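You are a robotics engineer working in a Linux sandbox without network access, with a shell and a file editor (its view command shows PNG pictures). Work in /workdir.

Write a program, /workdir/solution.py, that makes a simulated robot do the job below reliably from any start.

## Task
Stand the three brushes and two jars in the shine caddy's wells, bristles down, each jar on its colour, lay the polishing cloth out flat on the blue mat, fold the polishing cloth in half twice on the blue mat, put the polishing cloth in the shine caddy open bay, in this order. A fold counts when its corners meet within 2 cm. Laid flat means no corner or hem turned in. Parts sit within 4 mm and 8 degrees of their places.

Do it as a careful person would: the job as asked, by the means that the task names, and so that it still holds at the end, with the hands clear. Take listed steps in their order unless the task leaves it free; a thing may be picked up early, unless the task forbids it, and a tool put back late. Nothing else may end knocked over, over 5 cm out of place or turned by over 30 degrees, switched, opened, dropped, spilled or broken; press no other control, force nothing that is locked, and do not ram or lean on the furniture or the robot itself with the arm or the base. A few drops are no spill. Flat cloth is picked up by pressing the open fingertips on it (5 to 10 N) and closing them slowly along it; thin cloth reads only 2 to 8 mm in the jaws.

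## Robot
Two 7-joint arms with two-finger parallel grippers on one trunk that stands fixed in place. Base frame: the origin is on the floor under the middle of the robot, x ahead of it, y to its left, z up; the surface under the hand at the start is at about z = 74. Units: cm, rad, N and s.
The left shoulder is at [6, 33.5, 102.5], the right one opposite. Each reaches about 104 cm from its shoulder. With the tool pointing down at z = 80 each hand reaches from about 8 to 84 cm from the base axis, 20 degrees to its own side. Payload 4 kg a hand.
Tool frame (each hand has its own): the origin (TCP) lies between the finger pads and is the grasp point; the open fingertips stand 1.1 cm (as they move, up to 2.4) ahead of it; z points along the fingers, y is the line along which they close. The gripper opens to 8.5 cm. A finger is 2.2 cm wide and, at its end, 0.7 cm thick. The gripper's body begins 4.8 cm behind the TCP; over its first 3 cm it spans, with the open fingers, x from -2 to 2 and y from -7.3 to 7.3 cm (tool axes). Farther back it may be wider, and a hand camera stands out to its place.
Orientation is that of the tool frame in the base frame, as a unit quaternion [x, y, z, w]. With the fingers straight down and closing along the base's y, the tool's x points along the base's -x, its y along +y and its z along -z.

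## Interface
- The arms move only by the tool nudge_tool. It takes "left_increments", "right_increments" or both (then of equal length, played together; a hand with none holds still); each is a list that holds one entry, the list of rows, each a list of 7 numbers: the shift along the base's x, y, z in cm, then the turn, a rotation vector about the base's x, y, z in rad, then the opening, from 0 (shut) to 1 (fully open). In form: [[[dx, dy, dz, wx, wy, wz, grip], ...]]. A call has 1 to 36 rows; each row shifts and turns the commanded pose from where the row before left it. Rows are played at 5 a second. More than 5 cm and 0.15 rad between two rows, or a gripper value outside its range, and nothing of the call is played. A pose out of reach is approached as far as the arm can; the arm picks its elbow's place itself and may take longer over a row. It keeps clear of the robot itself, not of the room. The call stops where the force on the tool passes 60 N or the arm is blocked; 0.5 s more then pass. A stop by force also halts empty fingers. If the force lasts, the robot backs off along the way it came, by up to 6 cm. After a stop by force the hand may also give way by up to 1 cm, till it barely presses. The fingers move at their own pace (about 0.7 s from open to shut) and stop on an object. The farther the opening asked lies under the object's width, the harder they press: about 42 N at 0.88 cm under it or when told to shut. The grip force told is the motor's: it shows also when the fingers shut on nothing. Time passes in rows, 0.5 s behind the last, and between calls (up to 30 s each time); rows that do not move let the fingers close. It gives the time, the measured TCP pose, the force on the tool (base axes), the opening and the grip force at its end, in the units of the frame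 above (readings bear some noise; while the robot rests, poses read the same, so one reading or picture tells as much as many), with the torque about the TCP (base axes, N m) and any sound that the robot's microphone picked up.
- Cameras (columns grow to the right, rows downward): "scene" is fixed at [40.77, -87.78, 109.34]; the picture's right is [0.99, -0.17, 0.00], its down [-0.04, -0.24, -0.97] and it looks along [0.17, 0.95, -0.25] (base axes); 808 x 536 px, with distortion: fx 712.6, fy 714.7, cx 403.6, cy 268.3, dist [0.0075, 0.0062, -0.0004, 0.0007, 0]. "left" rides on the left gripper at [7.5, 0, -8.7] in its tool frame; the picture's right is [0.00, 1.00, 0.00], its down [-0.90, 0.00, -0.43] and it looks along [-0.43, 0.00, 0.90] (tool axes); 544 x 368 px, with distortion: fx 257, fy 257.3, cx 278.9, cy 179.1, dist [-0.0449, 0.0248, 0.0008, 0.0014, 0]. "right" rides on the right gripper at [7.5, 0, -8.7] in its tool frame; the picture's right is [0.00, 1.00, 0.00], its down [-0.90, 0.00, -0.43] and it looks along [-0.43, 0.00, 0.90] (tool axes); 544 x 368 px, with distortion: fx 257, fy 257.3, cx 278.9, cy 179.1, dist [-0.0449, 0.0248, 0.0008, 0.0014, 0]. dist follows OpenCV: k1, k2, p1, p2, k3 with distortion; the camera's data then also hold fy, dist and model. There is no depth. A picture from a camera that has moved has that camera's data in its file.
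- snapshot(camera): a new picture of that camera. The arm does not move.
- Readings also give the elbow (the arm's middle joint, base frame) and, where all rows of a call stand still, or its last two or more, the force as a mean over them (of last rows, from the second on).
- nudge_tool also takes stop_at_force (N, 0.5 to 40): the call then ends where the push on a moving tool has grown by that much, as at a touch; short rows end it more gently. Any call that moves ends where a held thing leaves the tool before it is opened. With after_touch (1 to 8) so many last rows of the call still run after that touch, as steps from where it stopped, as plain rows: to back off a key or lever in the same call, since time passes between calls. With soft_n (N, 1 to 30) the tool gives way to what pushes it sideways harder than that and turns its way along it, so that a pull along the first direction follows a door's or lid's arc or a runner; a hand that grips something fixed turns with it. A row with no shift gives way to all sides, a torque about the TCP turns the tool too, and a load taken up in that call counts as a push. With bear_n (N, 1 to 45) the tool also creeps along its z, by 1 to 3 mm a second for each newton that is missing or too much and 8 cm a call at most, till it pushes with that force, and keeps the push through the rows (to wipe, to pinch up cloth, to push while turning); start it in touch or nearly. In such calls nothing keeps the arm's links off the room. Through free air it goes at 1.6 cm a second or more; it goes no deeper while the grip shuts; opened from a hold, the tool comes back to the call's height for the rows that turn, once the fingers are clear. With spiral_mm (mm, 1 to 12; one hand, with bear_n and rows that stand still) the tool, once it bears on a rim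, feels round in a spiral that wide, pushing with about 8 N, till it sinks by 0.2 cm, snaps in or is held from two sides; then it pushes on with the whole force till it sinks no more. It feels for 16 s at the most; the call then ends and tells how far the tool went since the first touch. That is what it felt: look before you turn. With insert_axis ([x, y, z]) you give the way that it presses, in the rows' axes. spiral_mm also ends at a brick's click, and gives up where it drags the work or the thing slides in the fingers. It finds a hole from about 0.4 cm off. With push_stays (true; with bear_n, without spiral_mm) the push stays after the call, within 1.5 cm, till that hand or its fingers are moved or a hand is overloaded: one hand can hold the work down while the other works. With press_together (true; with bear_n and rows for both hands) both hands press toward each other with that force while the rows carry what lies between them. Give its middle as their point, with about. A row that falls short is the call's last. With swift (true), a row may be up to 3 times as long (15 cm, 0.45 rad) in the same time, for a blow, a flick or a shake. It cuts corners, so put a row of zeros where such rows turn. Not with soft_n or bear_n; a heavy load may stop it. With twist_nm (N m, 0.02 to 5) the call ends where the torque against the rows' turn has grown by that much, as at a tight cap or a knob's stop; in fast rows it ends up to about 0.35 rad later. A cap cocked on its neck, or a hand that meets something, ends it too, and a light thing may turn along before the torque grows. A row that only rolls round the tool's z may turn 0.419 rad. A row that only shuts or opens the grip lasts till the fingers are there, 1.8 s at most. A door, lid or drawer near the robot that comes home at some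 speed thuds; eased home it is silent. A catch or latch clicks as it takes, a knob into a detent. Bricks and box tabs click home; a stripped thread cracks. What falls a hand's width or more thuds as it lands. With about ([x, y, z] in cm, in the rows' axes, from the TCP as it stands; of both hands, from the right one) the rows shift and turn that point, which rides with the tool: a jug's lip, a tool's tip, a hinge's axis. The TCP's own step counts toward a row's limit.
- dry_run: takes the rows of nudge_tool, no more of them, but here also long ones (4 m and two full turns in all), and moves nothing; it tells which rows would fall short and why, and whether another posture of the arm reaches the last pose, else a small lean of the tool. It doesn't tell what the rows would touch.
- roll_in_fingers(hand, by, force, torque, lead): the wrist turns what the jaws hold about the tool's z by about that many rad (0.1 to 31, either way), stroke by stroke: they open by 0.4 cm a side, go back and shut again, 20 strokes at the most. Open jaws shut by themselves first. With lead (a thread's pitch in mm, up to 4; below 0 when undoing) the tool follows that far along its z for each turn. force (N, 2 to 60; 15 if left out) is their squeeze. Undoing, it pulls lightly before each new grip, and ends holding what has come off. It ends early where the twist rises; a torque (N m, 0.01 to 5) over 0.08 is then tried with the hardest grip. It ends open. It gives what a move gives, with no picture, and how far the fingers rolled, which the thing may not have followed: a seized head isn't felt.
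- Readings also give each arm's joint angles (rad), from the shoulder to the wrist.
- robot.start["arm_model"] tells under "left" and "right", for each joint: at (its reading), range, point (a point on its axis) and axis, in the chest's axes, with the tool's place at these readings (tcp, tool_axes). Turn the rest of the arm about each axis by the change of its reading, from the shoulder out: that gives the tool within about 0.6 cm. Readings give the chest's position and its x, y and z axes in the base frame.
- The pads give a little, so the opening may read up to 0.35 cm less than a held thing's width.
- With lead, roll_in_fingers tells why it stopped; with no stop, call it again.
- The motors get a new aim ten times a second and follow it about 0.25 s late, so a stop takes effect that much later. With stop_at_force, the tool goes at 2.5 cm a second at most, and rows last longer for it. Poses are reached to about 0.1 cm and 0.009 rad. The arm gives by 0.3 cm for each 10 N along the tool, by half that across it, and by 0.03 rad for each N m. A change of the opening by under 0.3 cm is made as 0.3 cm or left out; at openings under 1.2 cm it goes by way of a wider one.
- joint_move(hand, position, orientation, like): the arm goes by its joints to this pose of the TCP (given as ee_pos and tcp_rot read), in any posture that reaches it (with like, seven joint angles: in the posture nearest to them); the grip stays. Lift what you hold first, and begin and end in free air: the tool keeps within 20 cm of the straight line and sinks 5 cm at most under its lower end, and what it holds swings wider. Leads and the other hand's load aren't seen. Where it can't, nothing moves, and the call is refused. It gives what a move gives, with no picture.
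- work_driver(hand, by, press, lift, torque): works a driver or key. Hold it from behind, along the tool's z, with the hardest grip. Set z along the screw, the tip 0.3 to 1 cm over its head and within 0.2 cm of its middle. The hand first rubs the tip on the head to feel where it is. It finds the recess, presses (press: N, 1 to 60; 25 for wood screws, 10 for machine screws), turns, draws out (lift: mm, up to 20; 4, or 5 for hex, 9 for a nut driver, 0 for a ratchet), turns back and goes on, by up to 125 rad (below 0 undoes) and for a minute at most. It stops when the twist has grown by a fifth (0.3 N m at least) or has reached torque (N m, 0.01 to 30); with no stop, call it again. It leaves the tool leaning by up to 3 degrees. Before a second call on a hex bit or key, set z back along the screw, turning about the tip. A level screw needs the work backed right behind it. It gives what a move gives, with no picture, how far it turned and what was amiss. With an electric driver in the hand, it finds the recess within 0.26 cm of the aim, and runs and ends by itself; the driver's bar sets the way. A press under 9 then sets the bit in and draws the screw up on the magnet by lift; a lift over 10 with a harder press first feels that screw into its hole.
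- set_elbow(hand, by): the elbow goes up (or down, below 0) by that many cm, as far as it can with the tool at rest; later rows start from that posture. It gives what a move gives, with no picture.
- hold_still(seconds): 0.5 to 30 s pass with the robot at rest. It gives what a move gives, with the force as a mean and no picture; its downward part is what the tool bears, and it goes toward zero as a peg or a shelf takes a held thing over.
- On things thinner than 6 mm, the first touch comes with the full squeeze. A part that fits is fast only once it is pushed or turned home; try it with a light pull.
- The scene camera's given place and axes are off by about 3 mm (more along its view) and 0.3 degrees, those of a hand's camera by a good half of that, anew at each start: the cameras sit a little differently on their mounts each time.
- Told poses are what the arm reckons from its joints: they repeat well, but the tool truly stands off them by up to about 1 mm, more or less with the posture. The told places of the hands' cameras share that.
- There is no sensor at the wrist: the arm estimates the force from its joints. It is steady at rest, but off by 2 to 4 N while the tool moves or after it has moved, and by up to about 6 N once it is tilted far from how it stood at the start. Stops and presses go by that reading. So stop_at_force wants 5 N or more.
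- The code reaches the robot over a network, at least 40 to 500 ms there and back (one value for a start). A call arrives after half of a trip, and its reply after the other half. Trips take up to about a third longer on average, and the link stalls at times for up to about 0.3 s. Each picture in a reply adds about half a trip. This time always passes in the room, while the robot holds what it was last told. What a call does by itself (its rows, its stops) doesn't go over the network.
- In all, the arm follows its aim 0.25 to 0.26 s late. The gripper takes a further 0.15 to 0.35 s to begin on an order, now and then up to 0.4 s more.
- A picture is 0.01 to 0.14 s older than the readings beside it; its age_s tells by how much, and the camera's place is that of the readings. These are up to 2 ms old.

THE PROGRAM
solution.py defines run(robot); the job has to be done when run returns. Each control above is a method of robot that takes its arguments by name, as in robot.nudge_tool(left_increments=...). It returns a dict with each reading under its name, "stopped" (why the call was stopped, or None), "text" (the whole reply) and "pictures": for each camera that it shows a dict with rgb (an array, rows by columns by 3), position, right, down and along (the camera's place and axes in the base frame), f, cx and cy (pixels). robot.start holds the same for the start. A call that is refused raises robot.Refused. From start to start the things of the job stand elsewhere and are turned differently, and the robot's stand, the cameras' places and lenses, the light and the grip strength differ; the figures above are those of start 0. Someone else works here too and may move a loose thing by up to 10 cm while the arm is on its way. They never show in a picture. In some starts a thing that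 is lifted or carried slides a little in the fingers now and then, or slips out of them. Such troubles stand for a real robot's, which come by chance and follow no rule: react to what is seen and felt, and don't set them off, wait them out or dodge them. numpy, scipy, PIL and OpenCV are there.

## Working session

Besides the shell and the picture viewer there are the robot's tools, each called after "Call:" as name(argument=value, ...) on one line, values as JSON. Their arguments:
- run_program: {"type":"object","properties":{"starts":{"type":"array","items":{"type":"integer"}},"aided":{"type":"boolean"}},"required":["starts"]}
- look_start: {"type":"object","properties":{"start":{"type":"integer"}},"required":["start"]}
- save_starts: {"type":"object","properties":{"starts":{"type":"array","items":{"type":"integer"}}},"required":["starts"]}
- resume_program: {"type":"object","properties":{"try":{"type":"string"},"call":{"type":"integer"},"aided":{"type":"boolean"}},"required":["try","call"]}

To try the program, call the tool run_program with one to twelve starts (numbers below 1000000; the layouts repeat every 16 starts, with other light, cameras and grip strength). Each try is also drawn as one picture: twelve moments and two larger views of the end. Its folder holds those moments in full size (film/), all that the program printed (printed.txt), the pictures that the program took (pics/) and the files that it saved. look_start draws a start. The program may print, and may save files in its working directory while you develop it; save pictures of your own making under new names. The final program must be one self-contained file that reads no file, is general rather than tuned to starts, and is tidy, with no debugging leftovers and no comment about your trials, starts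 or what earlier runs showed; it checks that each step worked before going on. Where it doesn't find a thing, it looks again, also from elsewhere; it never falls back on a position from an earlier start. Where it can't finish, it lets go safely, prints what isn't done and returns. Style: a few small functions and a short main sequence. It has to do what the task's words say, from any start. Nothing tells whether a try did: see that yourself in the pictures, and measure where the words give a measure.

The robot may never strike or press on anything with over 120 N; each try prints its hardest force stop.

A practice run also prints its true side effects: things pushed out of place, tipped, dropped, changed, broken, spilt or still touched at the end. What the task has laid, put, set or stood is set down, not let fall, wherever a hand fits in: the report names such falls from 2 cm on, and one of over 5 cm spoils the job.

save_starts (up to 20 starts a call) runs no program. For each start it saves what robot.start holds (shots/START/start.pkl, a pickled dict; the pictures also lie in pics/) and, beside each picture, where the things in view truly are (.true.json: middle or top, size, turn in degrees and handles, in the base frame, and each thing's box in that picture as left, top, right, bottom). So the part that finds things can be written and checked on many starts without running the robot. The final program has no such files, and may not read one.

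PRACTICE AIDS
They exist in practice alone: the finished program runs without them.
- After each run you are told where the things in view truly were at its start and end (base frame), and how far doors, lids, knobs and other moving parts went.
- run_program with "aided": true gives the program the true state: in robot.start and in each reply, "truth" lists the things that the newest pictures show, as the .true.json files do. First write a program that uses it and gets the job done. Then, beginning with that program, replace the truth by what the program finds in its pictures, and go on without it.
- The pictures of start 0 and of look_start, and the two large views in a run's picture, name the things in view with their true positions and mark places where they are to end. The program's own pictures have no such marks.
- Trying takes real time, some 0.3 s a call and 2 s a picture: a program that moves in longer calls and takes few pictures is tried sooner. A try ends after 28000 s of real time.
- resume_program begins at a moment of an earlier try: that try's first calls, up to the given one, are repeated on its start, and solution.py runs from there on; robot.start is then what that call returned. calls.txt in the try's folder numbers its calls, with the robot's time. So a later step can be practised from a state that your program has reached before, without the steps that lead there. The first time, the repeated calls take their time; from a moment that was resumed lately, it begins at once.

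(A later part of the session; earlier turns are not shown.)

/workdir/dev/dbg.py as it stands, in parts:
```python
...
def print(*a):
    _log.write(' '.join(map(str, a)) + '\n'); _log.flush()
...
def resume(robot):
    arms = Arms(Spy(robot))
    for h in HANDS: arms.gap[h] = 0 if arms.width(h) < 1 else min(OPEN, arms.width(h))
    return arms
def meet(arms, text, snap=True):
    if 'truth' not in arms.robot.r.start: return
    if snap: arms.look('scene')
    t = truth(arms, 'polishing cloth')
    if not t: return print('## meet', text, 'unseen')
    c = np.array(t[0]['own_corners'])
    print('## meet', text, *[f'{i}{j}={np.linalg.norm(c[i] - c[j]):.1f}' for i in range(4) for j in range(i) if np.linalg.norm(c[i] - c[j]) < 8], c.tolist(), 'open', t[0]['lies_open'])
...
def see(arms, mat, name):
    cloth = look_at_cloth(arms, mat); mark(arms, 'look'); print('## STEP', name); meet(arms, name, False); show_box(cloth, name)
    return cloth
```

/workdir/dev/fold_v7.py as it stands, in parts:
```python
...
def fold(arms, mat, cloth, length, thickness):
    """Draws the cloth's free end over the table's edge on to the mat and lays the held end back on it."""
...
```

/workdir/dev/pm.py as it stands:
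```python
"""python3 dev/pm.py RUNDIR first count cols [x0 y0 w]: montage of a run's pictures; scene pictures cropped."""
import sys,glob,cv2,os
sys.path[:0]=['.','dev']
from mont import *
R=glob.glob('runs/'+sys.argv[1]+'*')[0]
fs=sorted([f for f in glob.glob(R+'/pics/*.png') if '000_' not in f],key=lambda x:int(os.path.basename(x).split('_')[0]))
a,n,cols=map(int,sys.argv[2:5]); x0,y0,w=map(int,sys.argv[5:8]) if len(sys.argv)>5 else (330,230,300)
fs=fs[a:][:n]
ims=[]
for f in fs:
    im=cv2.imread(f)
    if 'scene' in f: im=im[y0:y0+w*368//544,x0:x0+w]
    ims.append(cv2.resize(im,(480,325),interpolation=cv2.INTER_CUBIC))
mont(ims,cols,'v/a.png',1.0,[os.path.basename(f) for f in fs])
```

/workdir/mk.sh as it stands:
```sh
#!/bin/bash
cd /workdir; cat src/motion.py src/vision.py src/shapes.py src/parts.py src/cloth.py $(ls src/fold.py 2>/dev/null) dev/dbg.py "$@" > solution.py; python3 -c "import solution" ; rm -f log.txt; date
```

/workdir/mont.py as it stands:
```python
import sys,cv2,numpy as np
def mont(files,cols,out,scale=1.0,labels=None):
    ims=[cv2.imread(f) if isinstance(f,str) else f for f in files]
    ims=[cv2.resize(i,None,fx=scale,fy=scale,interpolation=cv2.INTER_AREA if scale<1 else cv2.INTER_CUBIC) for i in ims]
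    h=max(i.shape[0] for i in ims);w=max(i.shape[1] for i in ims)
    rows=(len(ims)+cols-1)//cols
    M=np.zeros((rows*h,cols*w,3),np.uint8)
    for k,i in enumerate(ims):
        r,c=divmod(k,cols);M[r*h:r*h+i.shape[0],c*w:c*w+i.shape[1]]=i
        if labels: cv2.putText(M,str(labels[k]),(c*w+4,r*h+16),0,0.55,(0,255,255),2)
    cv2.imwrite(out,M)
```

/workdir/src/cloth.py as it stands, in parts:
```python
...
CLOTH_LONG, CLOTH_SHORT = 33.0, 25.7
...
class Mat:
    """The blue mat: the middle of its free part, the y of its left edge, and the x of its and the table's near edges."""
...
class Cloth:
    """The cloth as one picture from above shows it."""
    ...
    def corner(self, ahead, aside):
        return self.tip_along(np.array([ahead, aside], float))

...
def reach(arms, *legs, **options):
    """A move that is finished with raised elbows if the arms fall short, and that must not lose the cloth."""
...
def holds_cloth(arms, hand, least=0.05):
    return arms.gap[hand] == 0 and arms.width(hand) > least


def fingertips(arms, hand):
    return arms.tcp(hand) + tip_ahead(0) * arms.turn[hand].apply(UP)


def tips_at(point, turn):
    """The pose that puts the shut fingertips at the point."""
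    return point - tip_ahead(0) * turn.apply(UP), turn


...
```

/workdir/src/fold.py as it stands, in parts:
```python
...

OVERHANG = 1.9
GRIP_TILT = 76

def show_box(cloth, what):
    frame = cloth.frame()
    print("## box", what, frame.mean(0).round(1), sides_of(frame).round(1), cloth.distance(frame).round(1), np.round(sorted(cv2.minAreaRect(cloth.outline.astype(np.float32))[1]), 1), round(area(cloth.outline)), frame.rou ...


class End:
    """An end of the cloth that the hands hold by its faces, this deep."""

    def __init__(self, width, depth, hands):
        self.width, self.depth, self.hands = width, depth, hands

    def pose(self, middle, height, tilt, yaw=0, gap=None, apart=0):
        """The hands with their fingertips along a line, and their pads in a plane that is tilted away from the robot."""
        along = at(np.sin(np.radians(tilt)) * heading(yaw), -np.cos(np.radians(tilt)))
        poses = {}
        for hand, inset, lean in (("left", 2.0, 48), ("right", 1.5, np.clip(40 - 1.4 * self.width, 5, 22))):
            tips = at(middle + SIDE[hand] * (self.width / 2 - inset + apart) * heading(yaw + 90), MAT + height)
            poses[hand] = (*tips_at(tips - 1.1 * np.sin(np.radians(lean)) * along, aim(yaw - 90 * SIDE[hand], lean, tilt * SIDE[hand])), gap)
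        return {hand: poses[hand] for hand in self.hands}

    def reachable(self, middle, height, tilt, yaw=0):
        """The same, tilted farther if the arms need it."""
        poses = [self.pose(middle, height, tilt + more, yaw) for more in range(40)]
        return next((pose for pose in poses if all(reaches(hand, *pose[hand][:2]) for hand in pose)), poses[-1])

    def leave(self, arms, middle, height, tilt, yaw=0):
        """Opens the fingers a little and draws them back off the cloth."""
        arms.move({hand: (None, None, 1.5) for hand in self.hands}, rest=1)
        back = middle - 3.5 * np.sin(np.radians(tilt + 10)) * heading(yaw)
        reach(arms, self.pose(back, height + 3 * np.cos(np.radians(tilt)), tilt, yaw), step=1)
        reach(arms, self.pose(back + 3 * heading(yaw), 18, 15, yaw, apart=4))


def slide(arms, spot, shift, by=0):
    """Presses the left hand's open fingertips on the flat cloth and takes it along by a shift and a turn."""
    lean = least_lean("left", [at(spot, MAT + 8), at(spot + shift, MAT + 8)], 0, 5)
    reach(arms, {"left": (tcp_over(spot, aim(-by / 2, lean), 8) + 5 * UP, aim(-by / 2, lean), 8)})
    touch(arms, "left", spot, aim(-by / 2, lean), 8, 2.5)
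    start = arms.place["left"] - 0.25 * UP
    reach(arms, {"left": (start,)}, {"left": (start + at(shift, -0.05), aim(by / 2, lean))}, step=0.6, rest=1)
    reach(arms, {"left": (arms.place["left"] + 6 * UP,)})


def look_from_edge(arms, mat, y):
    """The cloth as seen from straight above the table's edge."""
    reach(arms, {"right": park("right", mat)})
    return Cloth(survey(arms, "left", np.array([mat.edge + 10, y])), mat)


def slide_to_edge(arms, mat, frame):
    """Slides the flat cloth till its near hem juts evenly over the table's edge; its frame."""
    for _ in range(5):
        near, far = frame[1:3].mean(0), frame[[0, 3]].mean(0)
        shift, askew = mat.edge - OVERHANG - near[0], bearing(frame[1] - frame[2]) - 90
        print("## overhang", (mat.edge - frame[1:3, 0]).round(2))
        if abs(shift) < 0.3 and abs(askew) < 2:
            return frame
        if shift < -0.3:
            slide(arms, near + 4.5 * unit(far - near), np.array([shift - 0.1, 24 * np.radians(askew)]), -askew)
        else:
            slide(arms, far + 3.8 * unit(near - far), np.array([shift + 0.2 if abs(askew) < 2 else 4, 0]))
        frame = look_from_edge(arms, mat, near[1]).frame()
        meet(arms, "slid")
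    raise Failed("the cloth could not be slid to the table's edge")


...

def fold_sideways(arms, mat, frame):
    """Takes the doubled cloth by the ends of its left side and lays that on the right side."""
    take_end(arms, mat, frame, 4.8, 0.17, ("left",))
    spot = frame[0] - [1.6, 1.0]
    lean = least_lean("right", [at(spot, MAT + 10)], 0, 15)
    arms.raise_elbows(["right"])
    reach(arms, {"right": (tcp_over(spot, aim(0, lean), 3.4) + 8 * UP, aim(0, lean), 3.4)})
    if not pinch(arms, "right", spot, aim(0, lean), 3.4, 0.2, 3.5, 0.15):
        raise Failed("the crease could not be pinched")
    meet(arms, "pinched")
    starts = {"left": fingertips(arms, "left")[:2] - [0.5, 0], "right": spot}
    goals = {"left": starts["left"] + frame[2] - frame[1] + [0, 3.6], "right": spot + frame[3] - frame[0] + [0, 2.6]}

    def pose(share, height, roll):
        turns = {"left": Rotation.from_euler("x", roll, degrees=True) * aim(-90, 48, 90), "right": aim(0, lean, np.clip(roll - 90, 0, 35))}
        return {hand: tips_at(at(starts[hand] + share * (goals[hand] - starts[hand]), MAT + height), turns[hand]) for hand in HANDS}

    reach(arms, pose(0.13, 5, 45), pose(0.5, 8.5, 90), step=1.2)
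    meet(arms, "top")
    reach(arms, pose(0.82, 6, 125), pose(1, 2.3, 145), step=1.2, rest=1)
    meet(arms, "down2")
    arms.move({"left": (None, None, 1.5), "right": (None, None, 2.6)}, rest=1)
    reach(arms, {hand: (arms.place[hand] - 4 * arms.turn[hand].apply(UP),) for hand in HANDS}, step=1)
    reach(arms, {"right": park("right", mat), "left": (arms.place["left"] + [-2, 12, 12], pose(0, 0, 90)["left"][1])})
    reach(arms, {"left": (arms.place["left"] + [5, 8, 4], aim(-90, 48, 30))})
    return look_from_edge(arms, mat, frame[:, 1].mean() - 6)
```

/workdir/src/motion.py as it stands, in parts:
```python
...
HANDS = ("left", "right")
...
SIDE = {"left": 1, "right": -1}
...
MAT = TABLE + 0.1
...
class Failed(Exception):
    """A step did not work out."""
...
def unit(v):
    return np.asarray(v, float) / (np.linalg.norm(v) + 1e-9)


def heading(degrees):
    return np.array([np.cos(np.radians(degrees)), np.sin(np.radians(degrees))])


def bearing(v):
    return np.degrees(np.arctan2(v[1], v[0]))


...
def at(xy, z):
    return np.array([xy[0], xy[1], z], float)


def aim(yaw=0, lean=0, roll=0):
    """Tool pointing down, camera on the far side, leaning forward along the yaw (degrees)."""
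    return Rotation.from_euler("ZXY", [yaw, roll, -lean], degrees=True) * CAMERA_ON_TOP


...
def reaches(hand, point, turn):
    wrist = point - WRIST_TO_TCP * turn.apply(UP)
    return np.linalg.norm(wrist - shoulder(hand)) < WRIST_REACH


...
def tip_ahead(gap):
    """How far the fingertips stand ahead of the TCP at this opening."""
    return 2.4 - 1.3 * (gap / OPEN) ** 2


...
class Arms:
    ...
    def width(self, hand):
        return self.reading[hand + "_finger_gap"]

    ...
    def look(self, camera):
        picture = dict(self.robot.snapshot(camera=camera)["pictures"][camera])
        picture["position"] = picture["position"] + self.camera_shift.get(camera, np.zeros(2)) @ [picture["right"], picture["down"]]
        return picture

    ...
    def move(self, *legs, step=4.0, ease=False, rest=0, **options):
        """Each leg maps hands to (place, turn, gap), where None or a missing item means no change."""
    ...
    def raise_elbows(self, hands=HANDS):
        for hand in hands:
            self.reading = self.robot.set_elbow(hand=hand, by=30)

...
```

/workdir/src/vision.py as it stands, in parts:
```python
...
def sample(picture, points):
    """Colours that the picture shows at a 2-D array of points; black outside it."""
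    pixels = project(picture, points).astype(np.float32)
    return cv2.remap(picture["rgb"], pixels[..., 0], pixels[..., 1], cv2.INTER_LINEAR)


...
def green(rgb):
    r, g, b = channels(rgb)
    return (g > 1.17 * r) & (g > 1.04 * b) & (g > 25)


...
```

View /workdir/v/a.png

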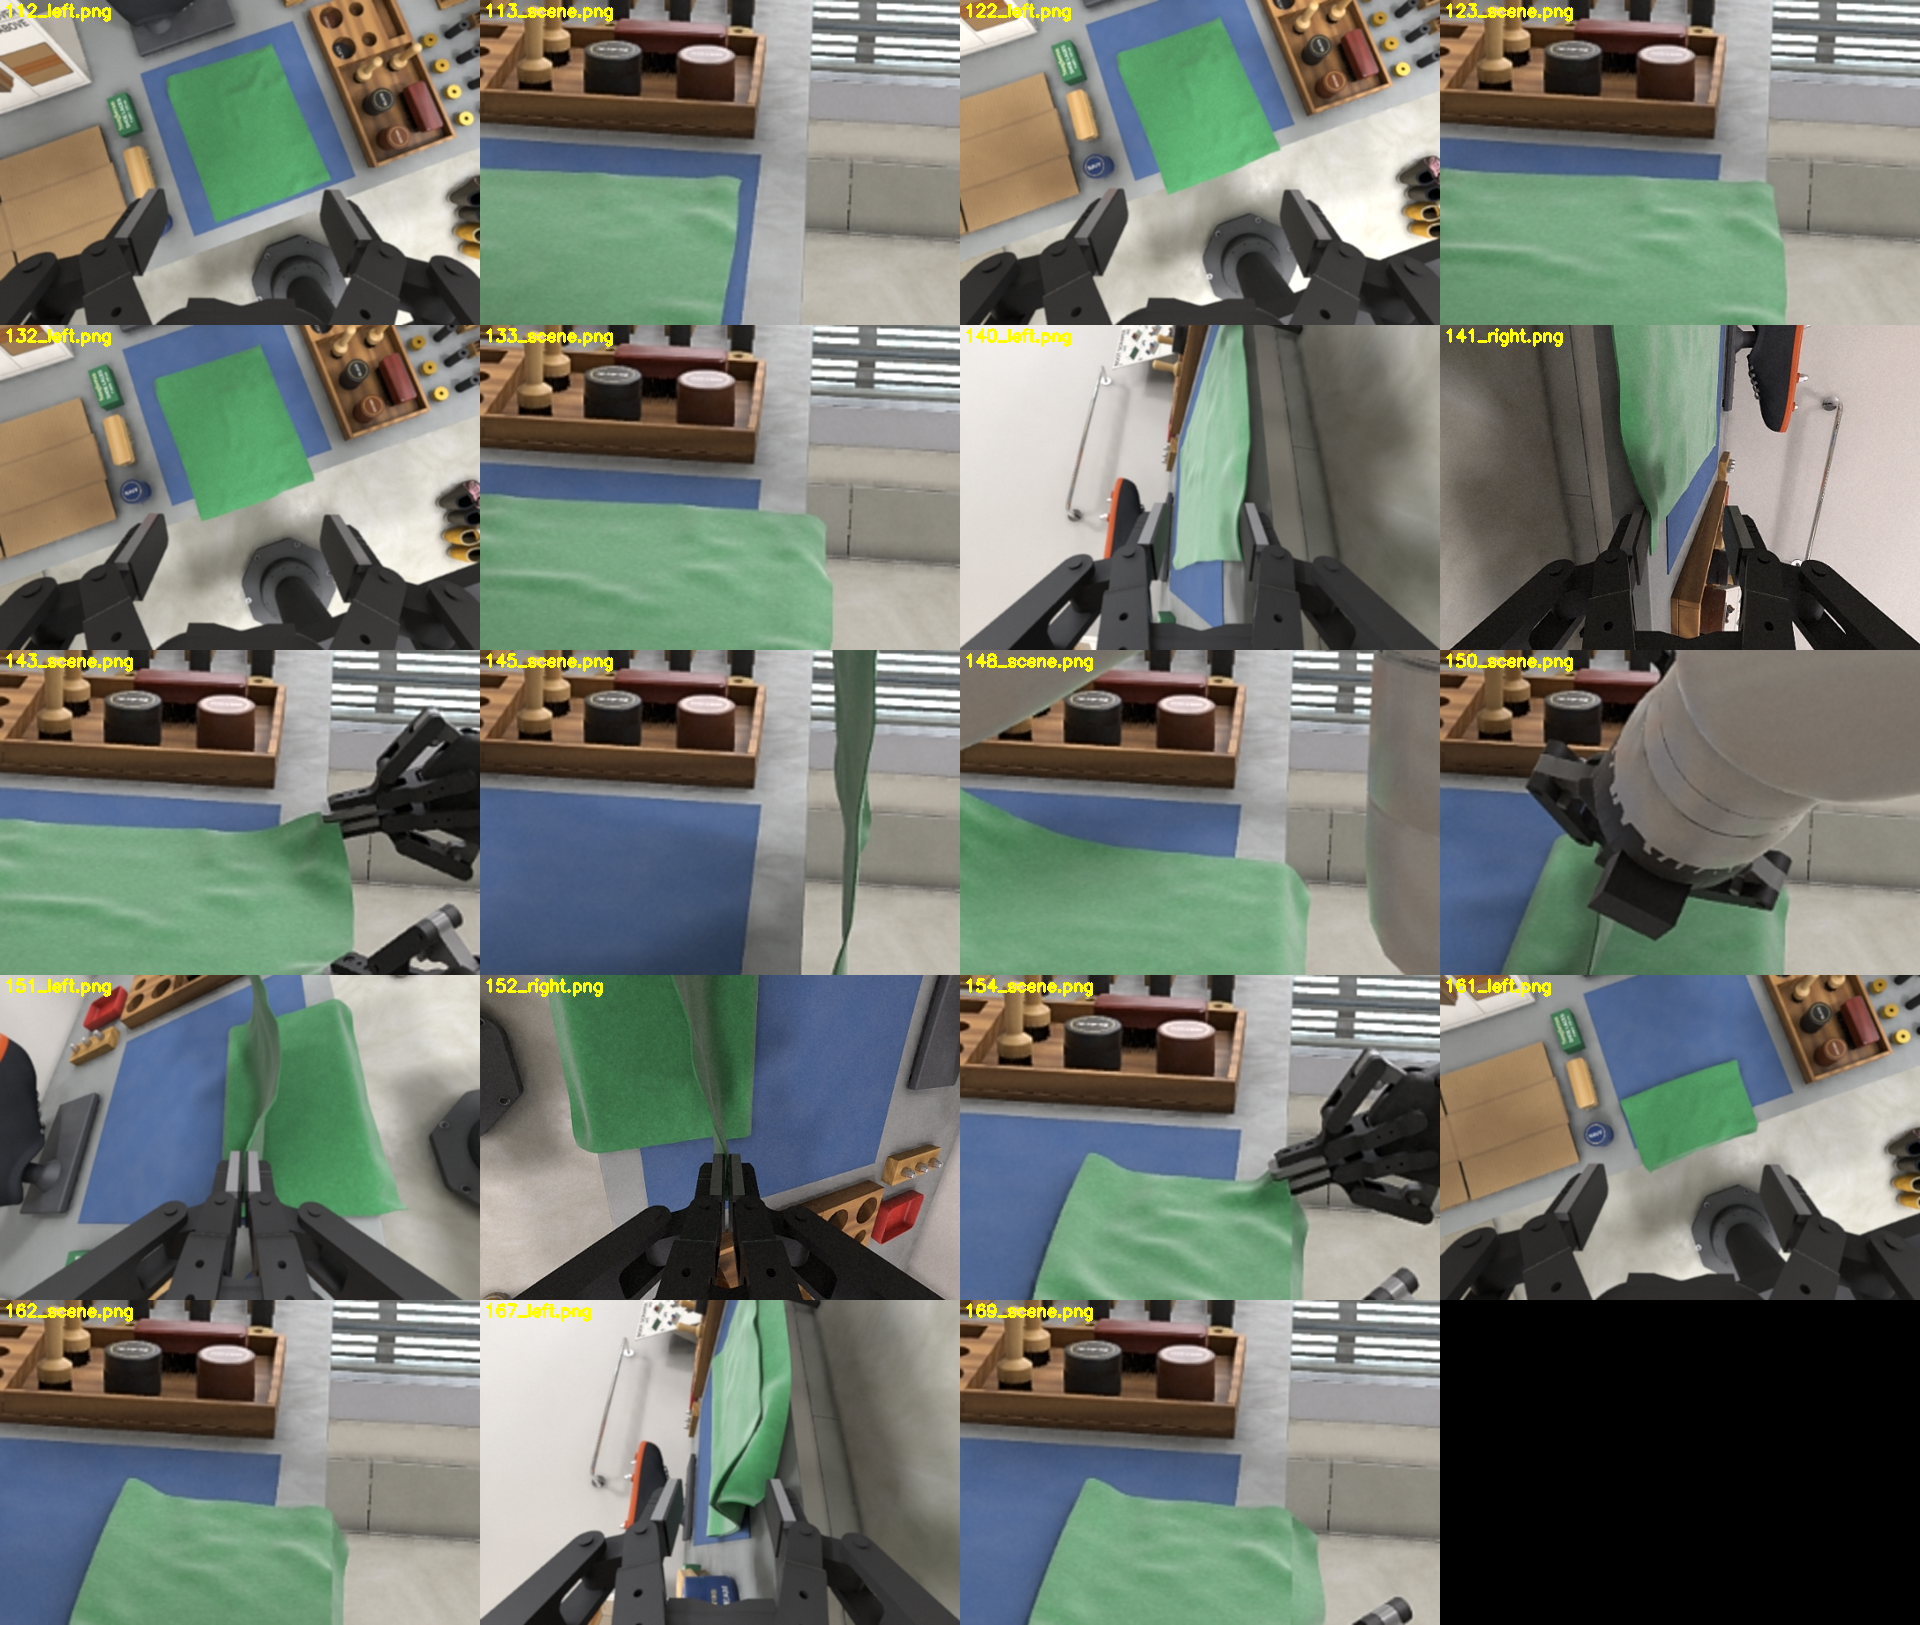

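```bash
cd /workdir && python3 - <<'EOF'
s = open('src/fold.py').read()
def block(text, start, end):
    i = text.index(start); j = text.index(end, i)
    return text[i:j]
s = s.replace(block(s, 'OVERHANG = 1.9', 'def show_box'), 'OVERHANG = 2.1\nDROOP_RADIUS = 2.3\nGRIP_TILT = 76\n\n\n')
s = s.replace(block(s, 'class End:', 'def slide('), '''class End:
    """An end of the cloth that the hands take by its faces."""

    def __init__(self, width, hands=HANDS):
        self.width, self.hands = width, hands

    def pose(self, middle, height, tilt, yaw=0, gap=None, apart=0):
        """The hands with their pads in a plane tilted away from the robot; the middle may differ between the hands."""
        along, poses = at(np.sin(np.radians(tilt)) * heading(yaw), -np.cos(np.radians(tilt))), {}
        for hand, spot, inset, lean in zip(HANDS, np.broadcast_to(middle, (2, 2)), (2.0, 1.5), (48, np.clip(40 - 1.4 * self.width, 5, 22))):
            tips = at(spot + SIDE[hand] * (self.width / 2 - inset + apart) * heading(yaw + 90), MAT + height)
            poses[hand] = (*tips_at(tips - 1.1 * np.sin(np.radians(lean)) * along, aim(yaw - 90 * SIDE[hand], lean, tilt * SIDE[hand])), gap)
        return {hand: poses[hand] for hand in self.hands}

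    def reachable(self, middle, height, tilt, yaw=0):
        """The same, tilted farther if the arms need it."""
        poses = [self.pose(middle, height, tilt + more, yaw) for more in range(40)]
        return next((pose for pose in poses if all(reaches(hand, *pose[hand][:2]) for hand in pose)), poses[-1])

    def leave(self, arms, middle, height, tilt, yaw=0):
        """Opens the fingers a little and draws them back off the cloth."""
        arms.move({hand: (None, None, 1.5) for hand in self.hands}, rest=1)
        back = middle - 3.5 * np.sin(np.radians(tilt + 10)) * heading(yaw)
        reach(arms, self.pose(back, height + 3 * np.cos(np.radians(tilt)), tilt, yaw), step=1)
        reach(arms, self.pose(back + 3 * heading(yaw), 18, 15, yaw, apart=4))


def beyond_edge(mat, ahead, y):
    """The spots of the left and the right hand at this or these distances beyond the table's edge."""
    return np.column_stack([mat.edge + np.broadcast_to(ahead, 2), [y, y]])


def jutting(picture, mat, y):
    """How much cloth juts over the table's edge around this y, measured along its droop."""
    bends = np.arange(0, 5, 0.05) / DROOP_RADIUS
    curve = [mat.edge, y, MAT - DROOP_RADIUS] + DROOP_RADIUS * np.column_stack([-np.sin(bends), 0 * bends, np.cos(bends)])
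    return 0.05 * np.median(green(sample(picture, [curve + [0, aside, 0] for aside in np.arange(-0.8, 0.9, 0.1)])).sum(1))


''')
s = s.replace(block(s, 'def slide_to_edge', 'def fold_sideways'), '''def overhangs(cloth, mat):
    """How far the cloth's near end juts over the table's edge next to its left and its right corner."""
    rim = cloth.outline
    return mat.edge - np.array([rim[np.abs(rim[:, 1] - y) < 0.5, 0].min(initial=99) for y in cloth.frame()[1:3, 1] + [-1.6, 1.6]])


def slide_to_edge(arms, mat, cloth):
    """Slides the flat cloth till its near hem juts evenly over the table's edge; the cloth as it then lies."""
    for _ in range(5):
        frame, juts = cloth.frame(), overhangs(cloth, mat)
        near, far = frame[1:3].mean(0), frame[[0, 3]].mean(0)
        shift, askew = juts.mean() - OVERHANG + 0.2, bearing([22, juts[0] - juts[1]])
        print("## overhang", juts, (mat.edge - frame[1:3, 0]).round(2))
        if juts.min() > 1.45 and juts.max() < 2.4:
            return cloth
        if shift < -0.1:
            slide(arms, near + 4.5 * unit(far - near), np.array([shift - 0.3, 24 * np.radians(askew)]), -askew)
        else:
            slide(arms, far + 3.8 * unit(near - far), np.array([shift + 0.2 if abs(askew) < 2 else 4, 0]))
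        cloth = look_from_edge(arms, mat, near[1])
        meet(arms, "slid")
    raise Failed("the cloth could not be slid to the table's edge")


def take_end(arms, mat, cloth, gap, thickness, hands=HANDS):
    """Lifts the end that juts over the table's edge with the lower fingers and shuts the upper ones on it."""
    left, right = cloth.frame()[1:3, 1]
    end, juts = End(left - right, hands), overhangs(cloth, mat)
    lead = 2.1 - tip_ahead(gap) + gap / 2 * np.cos(np.radians(GRIP_TILT))
    back = np.clip(juts - 1.7, 0, 0.4)

    def pose(ahead, lower, tilt=GRIP_TILT, opening=None, apart=0):
        return end.pose(beyond_edge(mat, lead + ahead, (left + right) / 2), lower + 0.46 * gap, tilt, 0, opening, apart)

    arms.raise_elbows(hands)
    reach(arms, pose(4, 15, 35, gap, 2), pose(-0.5, 4, 55), pose(-3.3, 1, 66), step=3)
    reach(arms, pose(-3.4, -3), pose(0, -3), pose(0, -1.8), rest=1, step=1.2)
    reach(arms, pose(-back, -0.5), pose(-back, 0.4), rest=1, step=0.6)
    for hand in hands: arms.look(hand)
    arms.move(pose(-back, 0.4, opening=0), rest=2)
    print("## w", arms.width("left"), arms.width("right"), "juts", juts)
    for hand in hands: print("## tips", fingertips(arms, hand))
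    meet(arms, "gripped")
    if not all(holds_cloth(arms, hand, thickness) for hand in hands):
        end.leave(arms, beyond_edge(mat, lead, (left + right) / 2), 0.4 + 0.46 * gap, GRIP_TILT)
        raise Failed("the fingers did not get all layers")
    return end, juts - back


def fold_across(arms, mat, cloth):
    """Draws the cloth up over the table's edge till only its far hem juts out, and lays the near hem back on that."""
    end, depths = take_end(arms, mat, cloth, 5.2, 0.1)
    y, far = np.clip(9, mat.middle[1] - 2, mat.left - 13.5), CLOTH_LONG - depths - OVERHANG - 2.0

    def follow(*stops, **options):
        reach(arms, *[end.reachable(beyond_edge(mat, ahead, y), height, tilt) for ahead, height, tilt in stops], **options)

    for _ in range(3):
        follow((2.5, 7, 60), (4, 20, 30), (-2.7, 34, 10), step=2, rest=3)
        follow((-2.7, 26, 10), (5, 23, 5), (12, 19, 5), (20, 11, 5), step=1.5)
        follow((far, 7, 5), step=0.8, rest=1)
        meet(arms, "combed")
        follow((21, 12, 8), (13.6, 12.9, 8), (7.7, 9.6, 25), step=1.5, rest=1)
        rim = Cloth(arms.look("left"), mat).outline
        sides = rim[np.abs(rim[:, 0] - mat.edge - 0.7) < 0.5, 1]
        follow((3.5, 5.5, 50), (1.5, 4, 70), step=1.2, rest=1)
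        juts = np.array([jutting(arms.look(hand), mat, y + SIDE[hand] * (end.width / 2 - 4)) for hand in HANDS])
        print("## juts", juts, "sides", sides.min(), sides.max())
        meet(arms, "half")
        if np.abs(juts - OVERHANG).max() < 0.65 and abs(np.ptp(sides) - end.width) < 2:
            goal = beyond_edge(mat, depths - juts - 0.2, (sides.min() + sides.max()) / 2)
            reach(arms, end.pose(goal, 1.8, 70), step=0.8, rest=1)
            meet(arms, "down")
            end.leave(arms, goal, 1.8, 70)
            return look_from_edge(arms, mat, y)
        far += np.clip(juts - OVERHANG, -1.5, 1.5)
    raise Failed("the cloth's far hem did not come to lie at the table's edge")


''')
s = s.replace('def fold_sideways(arms, mat, frame):', 'def fold_sideways(arms, mat, cloth):').replace('''    take_end(arms, mat, frame, 4.8, 0.17, ("left",))
''', '''    take_end(arms, mat, cloth, 5.6, 0.17, ("left",))
    frame = cloth.frame()
''')
open('src/fold.py', 'w').write(s)
EOF
cat > dev/e41.py <<'EOF'
def run(robot):
    arms = resume(robot)
    mat = Mat([70.7, 3.2], 20.8, 52.8, 48.78)
    arms.camera_shift = {'left': np.array([0.08, 0.32]), 'right': np.array([0.02, 0])}
    cloth = see(arms, mat, 'flat')
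    cloth = fold_across(arms, mat, slide_to_edge(arms, mat, cloth))
    meet(arms, 'f1'); show_box(cloth, 'f1')
    cloth = fold_sideways(arms, mat, cloth)
    meet(arms, 'f2'); show_box(cloth, 'f2')
EOF
./mk.sh dev/e41.py
```

```text
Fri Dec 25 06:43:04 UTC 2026
```

Call:
resume_program(try="061_start11", call=81, aided=true)

```text
start 11: the program crashed; ended at 270 s after 70 calls; force stops 0; side effects: none; picture: runs/082_start11/film.png
truly, at the start (base frame, cm): black cream jar middle [65.2, -23.6, 76.9], turned 0.0 degrees; brown cream jar middle [57.4, -23.6, 76.9], turned 0.0 degrees; dauber brush middle [71.8, -23.3, 78.7], turned -90.0 degrees; dauber brush middle [71.8, -31.3, 78.7], turned -90.0 degrees; shine brush middle [61.2, -31.3, 76.8], turned 0.0 degrees; polishing cloth middle [78.1, -6.7, 76.0], its own corners [[73.6, 1.4, 74.2], [69.3, -7.6, 74.5], [84.9, -9.7, 74.2], [84.1, 0.9, 74.3]], 24% lying open; blue mat top [70.8, 3.0, 74.1], turned -90.0 degrees; shine caddy open bay top [64.3, -27.3, 74.8], turned 0.0 degrees; navy cream jar middle [57.3, 26.3, 76.1], turned -90.0 degrees; thumb nut middle [55.8, -41.2, 74.7], turned -90.0 degrees; suede brush middle [68.3, 26.3, 76.0], turned -2.0 degrees; spacer middle [55.8, -46.8, 75.7], turned -90.0 degrees; thumb nut middle [62.0, -41.2, 74.7], turned -90.0 degrees; spacer middle [62.0, -46.8, 75.7], turned -90.0 degrees; sole brush middle [56.3, -56.5, 76.0], turned -88.0 degrees; thumb nut middle [68.2, -41.2, 74.7], turned -90.0 degrees
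truly, at the end (base frame, cm): black cream jar middle [65.2, -23.6, 76.9], turned 0.0 degrees; brown cream jar middle [57.4, -23.6, 76.9], turned 0.0 degrees; dauber brush middle [71.8, -23.3, 78.7], turned -90.0 degrees; dauber brush middle [71.8, -31.3, 78.7], turned -90.0 degrees; shine brush middle [61.2, -31.3, 76.8], turned 0.0 degrees; polishing cloth middle [54.1, 7.9, 74.2], its own corners [[47.0, -4.5, 71.9], [46.8, -4.7, 72.3], [46.2, 20.6, 73.9], [46.7, 20.8, 74.1]], 49% lying open; blue mat top [70.8, 3.0, 74.1], turned -90.0 degrees; shine caddy open bay top [64.3, -27.3, 74.8], turned 0.0 degrees; navy cream jar middle [57.3, 26.3, 76.1], turned -90.0 degrees; suede brush middle [68.3, 26.3, 76.0], turned -2.0 degrees; thumb nut middle [62.0, -41.2, 74.7], turned -90.0 degrees; spacer middle [55.8, -46.8, 75.7], turned -90.0 degrees; spacer middle [62.0, -46.8, 75.7], turned -90.0 degrees; thumb nut middle [68.2, -41.2, 74.7], turned -90.0 degrees; shine caddy middle [71.0, -27.3, 75.4], turned 0.0 degrees; spacer middle [68.2, -46.8, 75.7], turned -90.0 degrees
truly, parts that move: brown carton right bottom flap turns from 90 (shut) to 0 (open) degrees: -0 at the start, -0 to -0 on the way, -0 at the end; brown carton back bottom flap turns from 90 (shut) to 0 (open) degrees: 0 at the start, 0 to 0 on the way, 0 at the end; brown carton right wall turns from 90 (shut) to 0 (open) degrees: 2 at the start, 2 to 2 on the way, 2 at the end; brown carton back wall turns from 90 (shut) to 0 (open) degrees: 178 at the start, 178 to 178 on the way, 178 at the end; brown carton back top flap turns from 90 (shut) to 0 (open) degrees: 0 at the start, 0 to 0 on the way, 0 at the end
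Traceback (most recent call last):
  File "solution.py", line 1339, in run
    cloth = fold_sideways(arms, mat, cloth)
  File "solution.py", line 1253, in fold_sideways
    take_end(arms, mat, cloth, 5.6, 0.17, ("left",))
    ~~~~~~~~^^^^^^^^^^^^^^^^^^^^^^^^^^^^^^^^^^^^^^^^
  File "solution.py", line 1217, in take_end
    raise Failed("the fingers did not get all layers")
<run_path>.Failed: the fingers did not get all layers
```

```bash
cd /workdir && grep -e '^##' -e '!!' runs/082*/log.txt | cut -c1-220; python3 dev/pm.py 082 -20 20 4 330 260 260
```

```text
## look {} [[85.8, -8.5, 74.5], [53.5, -9.7, 74.2], [53.5, 15.9, 74.2], [85.8, 16.1, 74.2]] open 0.98 top 74.9 edges [32.3 25.6 32.3 24.6]
## STEP flat
## meet flat [[85.8, -8.5, 74.5], [53.5, -9.7, 74.2], [53.5, 15.9, 74.2], [85.8, 16.1, 74.2]] open 0.98
## box flat [69.4  3.6] [32.7 24.9 31.7 24.8] [0.8 0.1 0.3 0.1] [25.4 33.3] 799 [[86.1, 16.4], [53.5, 15.6], [53.2, -9.3], [84.9, -8.4]]
## overhang [-4.72 -4.72] [-4.69 -4.46]
## meet slid [[80.5, -7.7, 74.5], [47.9, -10.0, 73.7], [47.1, 15.7, 73.4], [79.2, 17.0, 74.2]] open 0.98
## overhang [1.78 0.88] [2.02 0.97]
## meet slid [[79.4, -8.0, 74.5], [47.0, -9.1, 73.2], [47.0, 16.4, 72.8], [78.8, 16.8, 74.2]] open 0.97
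## overhang [1.88 1.78] [2.03 1.61]
   !! ['left hand out of reach, approached as far as the arm can: row 1']
   !! ['right hand out of reach, approached as far as the arm can: row 1']
## w 0.2 0.16 juts [1.88 1.78]
## tips [48.64 13.88 77.03]
## tips [49.5  -7.4  76.86]
## meet gripped [[79.4, -8.0, 74.5], [47.8, -8.8, 77.3], [47.6, 15.6, 77.3], [78.8, 16.8, 74.2]] open 0.96
## meet combed [[47.3, -5.2, 74.6], [75.7, -4.9, 82.8], [75.8, 19.5, 83.0], [47.7, 19.6, 75.2]] open 0.9
## juts [1.55 0.75] sides -4.999999999999993 20.200000000000003
## meet half 10=4.2 32=3.6 [[47.3, -5.2, 74.5], [48.7, -4.9, 78.5], [48.6, 19.5, 78.7], [47.7, 19.6, 75.2]] open 0.51
## meet combed [[46.8, -4.5, 72.1], [74.5, -4.9, 82.7], [75.3, 19.4, 82.9], [46.9, 20.4, 74.8]] open 0.89
## juts [2.4  2.45] sides -4.299999999999997 21.000000000000007
## meet half 10=6.9 32=4.5 [[46.8, -4.5, 72.0], [48.8, -4.9, 78.6], [48.7, 19.5, 78.7], [46.9, 20.5, 74.7]] open 0.51
## meet down 10=4.5 32=2.1 [[46.8, -4.5, 72.0], [46.3, -3.9, 76.4], [46.3, 20.5, 76.5], [46.8, 20.5, 74.5]] open 0.49
## meet f1 10=0.5 32=0.7 [[46.9, -4.5, 71.9], [46.8, -4.7, 72.3], [46.3, 20.6, 73.7], [46.9, 20.7, 74.0]] open 0.49
## box f1 [54.6  8. ] [16.4 25.7 14.8 26.2] [0.4 0.5 0.4 0.2] [16.3 26.7] 405 [[62.9, 20.8], [46.4, 21.1], [47.1, -4.6], [61.9, -5.4]]
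   !! ['left hand out of reach, approached as far as the arm can: row 1']
## w 0.0 8.52 juts [2.48 1.98]
## tips [48.48 19.17 77.34]
## meet gripped 10=0.5 32=0.6 [[47.0, -4.5, 71.9], [46.8, -4.7, 72.3], [46.2, 20.6, 73.9], [46.7, 20.8, 74.1]] open 0.49
```

View /workdir/v/a.png

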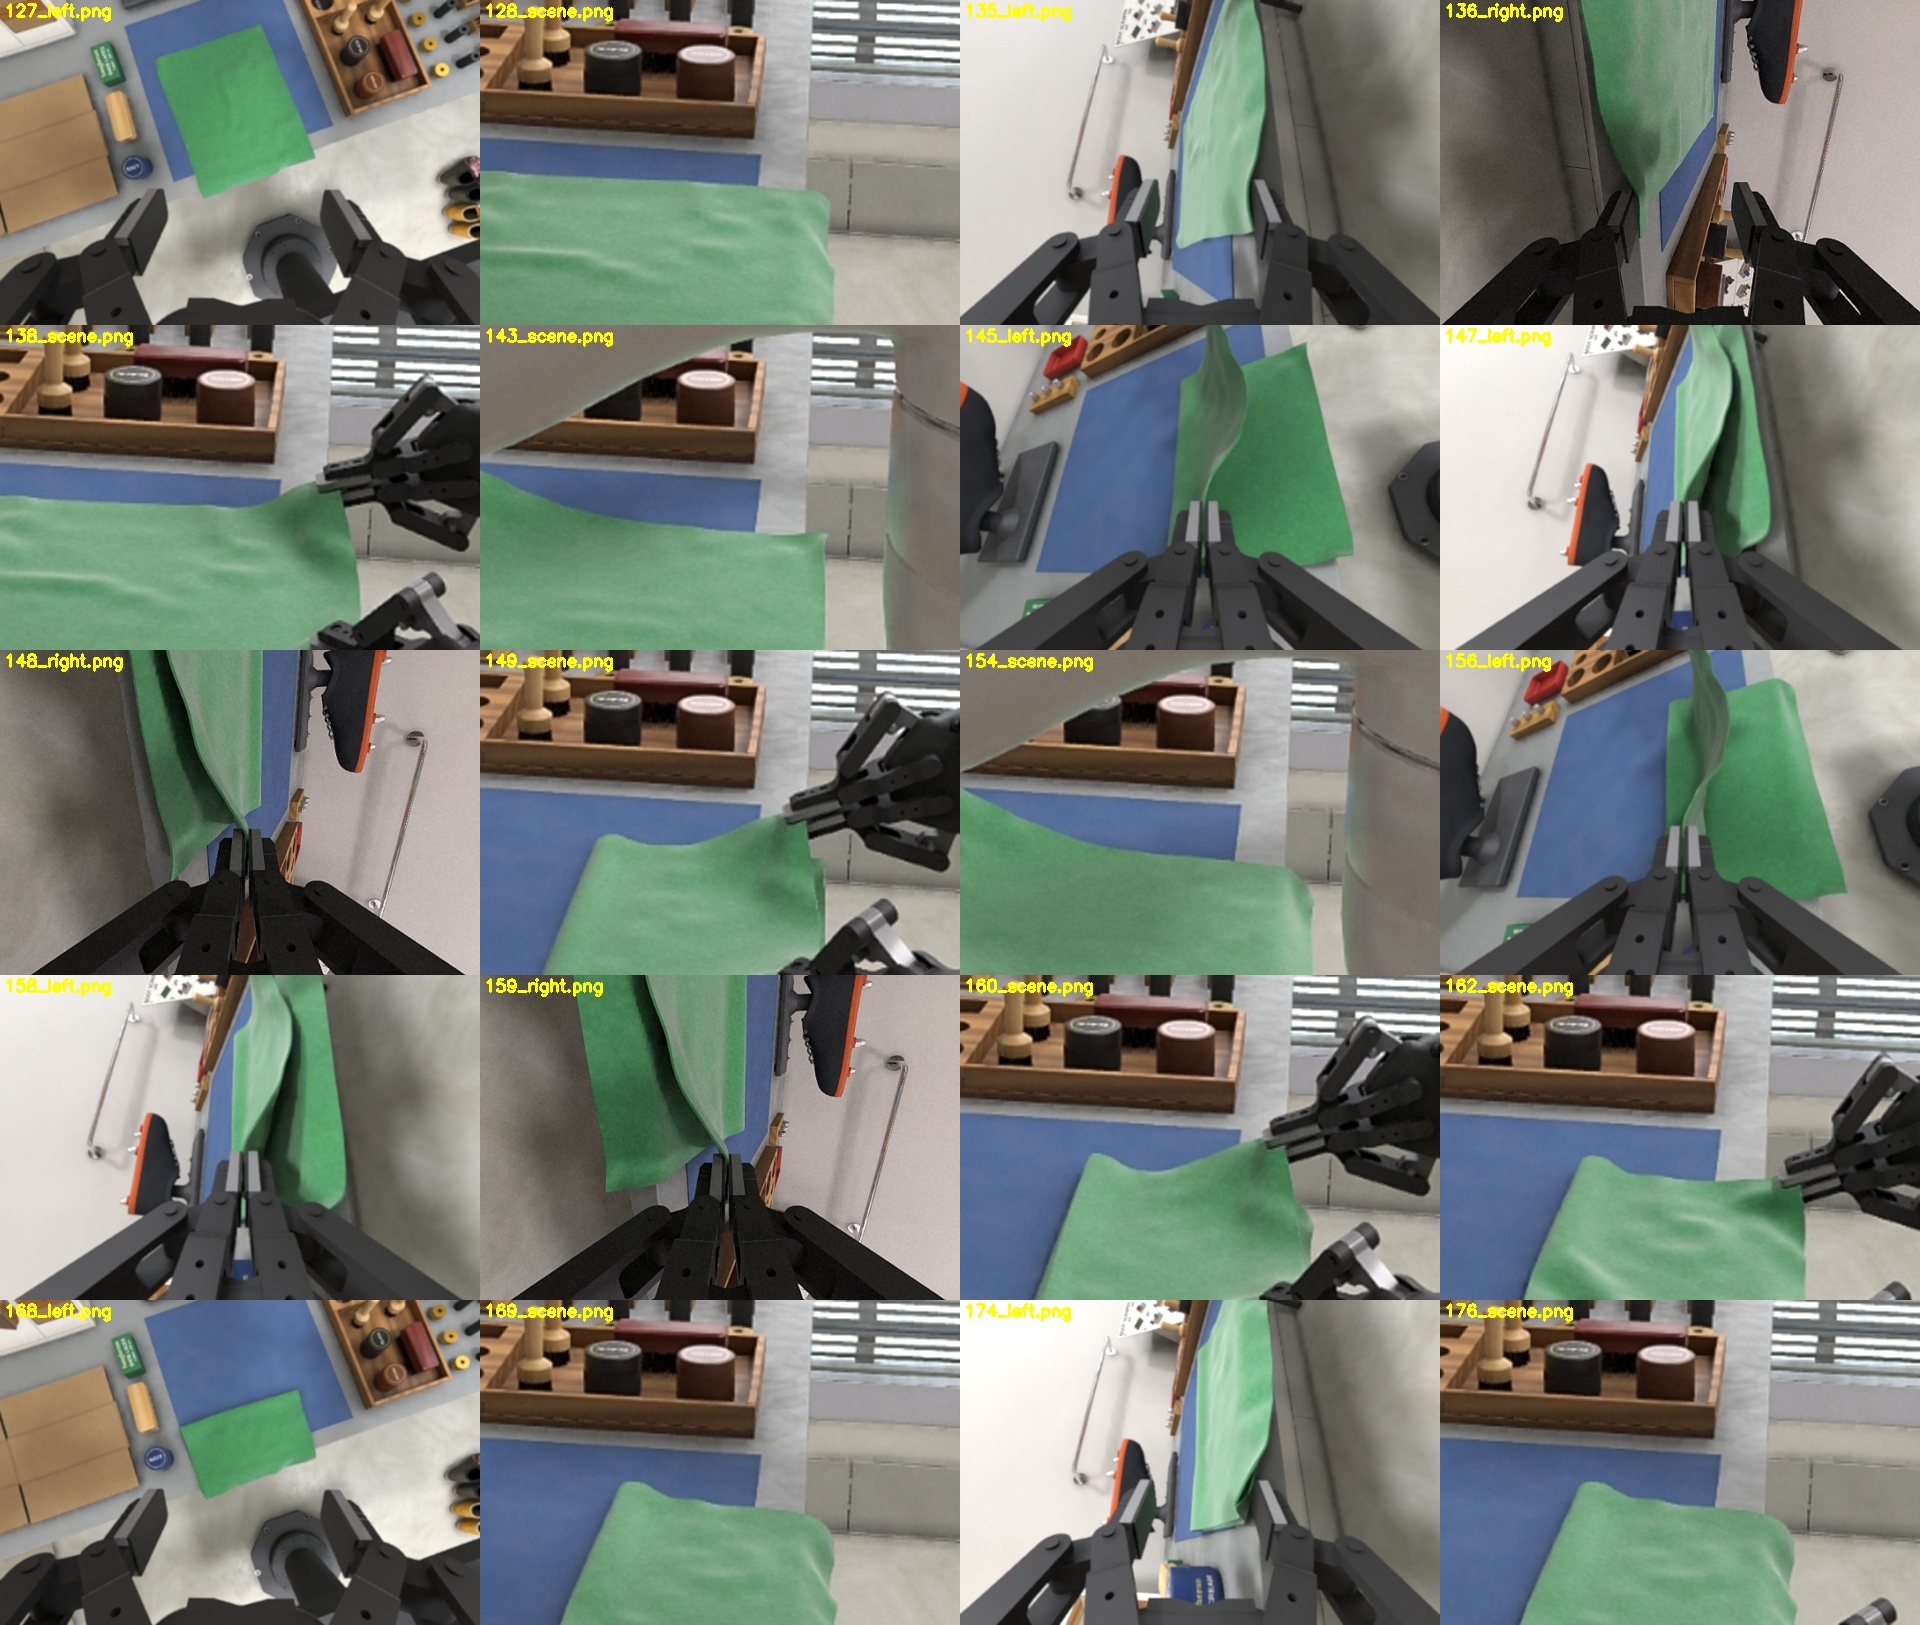

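```bash
cd /workdir && tail -18 runs/082*/log.txt | cut -c1-220; python3 - <<'EOF'
import cv2,numpy as np
a=cv2.imread('/workdir/runs/082_start11/pics/174_left.png'); b=cv2.imread('/workdir/runs/082_start11/pics/168_left.png'); c=cv2.imread('/workdir/runs/082_start11/pics/135_left.png')
cv2.imwrite('/workdir/v/a.png',np.hstack([cv2.resize(x,None,fx=3,fy=3,interpolation=cv2.INTER_CUBIC) for x in (a[110:330,180:380],c[110:330,180:380],b[60:280,180:380])]))
EOF
```

```text
[59] snap left
[60] snap scene
## meet f1 10=0.5 32=0.7 [[46.9, -4.5, 71.9], [46.8, -4.7, 72.3], [46.3, 20.6, 73.7], [46.9, 20.7, 74.0]] open 0.49
## box f1 [54.6  8. ] [16.4 25.7 14.8 26.2] [0.4 0.5 0.4 0.2] [16.3 26.7] 405 [[62.9, 20.8], [46.4, 21.1], [47.1, -4.6], [61.9, -5.4]]
[61] t=253.9/217
   !! ['left hand out of reach, approached as far as the arm can: row 1']
[62] t=258.3/219 l p=[44.11, 20.92, 78.75] a=[-89, 49, 66] f=[-0.3, 2.1, 1.6] gap=5.64 e=[28, 69, 106] q=[-1.0, 1.5, -0.5, 2.4, 1.1, -0.8, 2.1]
[63] t=260.9/221 l p=[47.31, 20.94, 75.55] a=[-89, 49, 76] f=[0.7, -0.5, 0.1] gap=5.64 e=[28, 69, 100] q=[-1.0, 1.6, -0.5, 2.3, 1.3, -0.9, 2.2]
[64] t=262.6/224 l p=[46.91, 20.95, 77.75] a=[-89, 49, 76] f=[1.6, -1.4, 1.8] gap=5.64 e=[28, 69, 102] q=[-1.0, 1.6, -0.5, 2.3, 1.3, -0.9, 2.2]
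[65] snap left
[66] t=264.4/228 l p=[46.92, 20.95, 77.73] a=[-89, 49, 76] f=[1.6, -1.4, 1.7] gap=0.0 e=[28, 69, 102] q=[-1.0, 1.6, -0.5, 2.3, 1.3, -0.9, 2.2]
## w 0.0 8.52 juts [2.48 1.98]
## tips [48.48 19.17 77.34]
[67] snap scene
## meet gripped 10=0.5 32=0.6 [[47.0, -4.5, 71.9], [46.8, -4.7, 72.3], [46.2, 20.6, 73.9], [46.7, 20.8, 74.1]] open 0.49
[68] t=265.8/231 l p=[46.92, 20.95, 77.73] a=[-89, 49, 76] f=[1.6, -1.4, 1.7] gap=1.48 e=[28, 69, 102] q=[-1.0, 1.6, -0.5, 2.3, 1.3, -0.9, 2.2]
[69] t=267.2/231 l p=[43.83, 21.0, 78.47] a=[-89, 49, 76] f=[1.9, 1.4, 0.2] gap=1.48 e=[27, 70, 101] q=[-1.0, 1.6, -0.5, 2.4, 1.3, -0.9, 2.3]
[70] t=269.8/233 l p=[48.54, 24.9, 94.57] a=[-90, 48, 15] f=[1.1, 0.1, 0.8] gap=1.48 e=[20, 68, 121] q=[-1.2, 1.1, -1.5, 1.9, 0.4, 0.7, 1.4]
```

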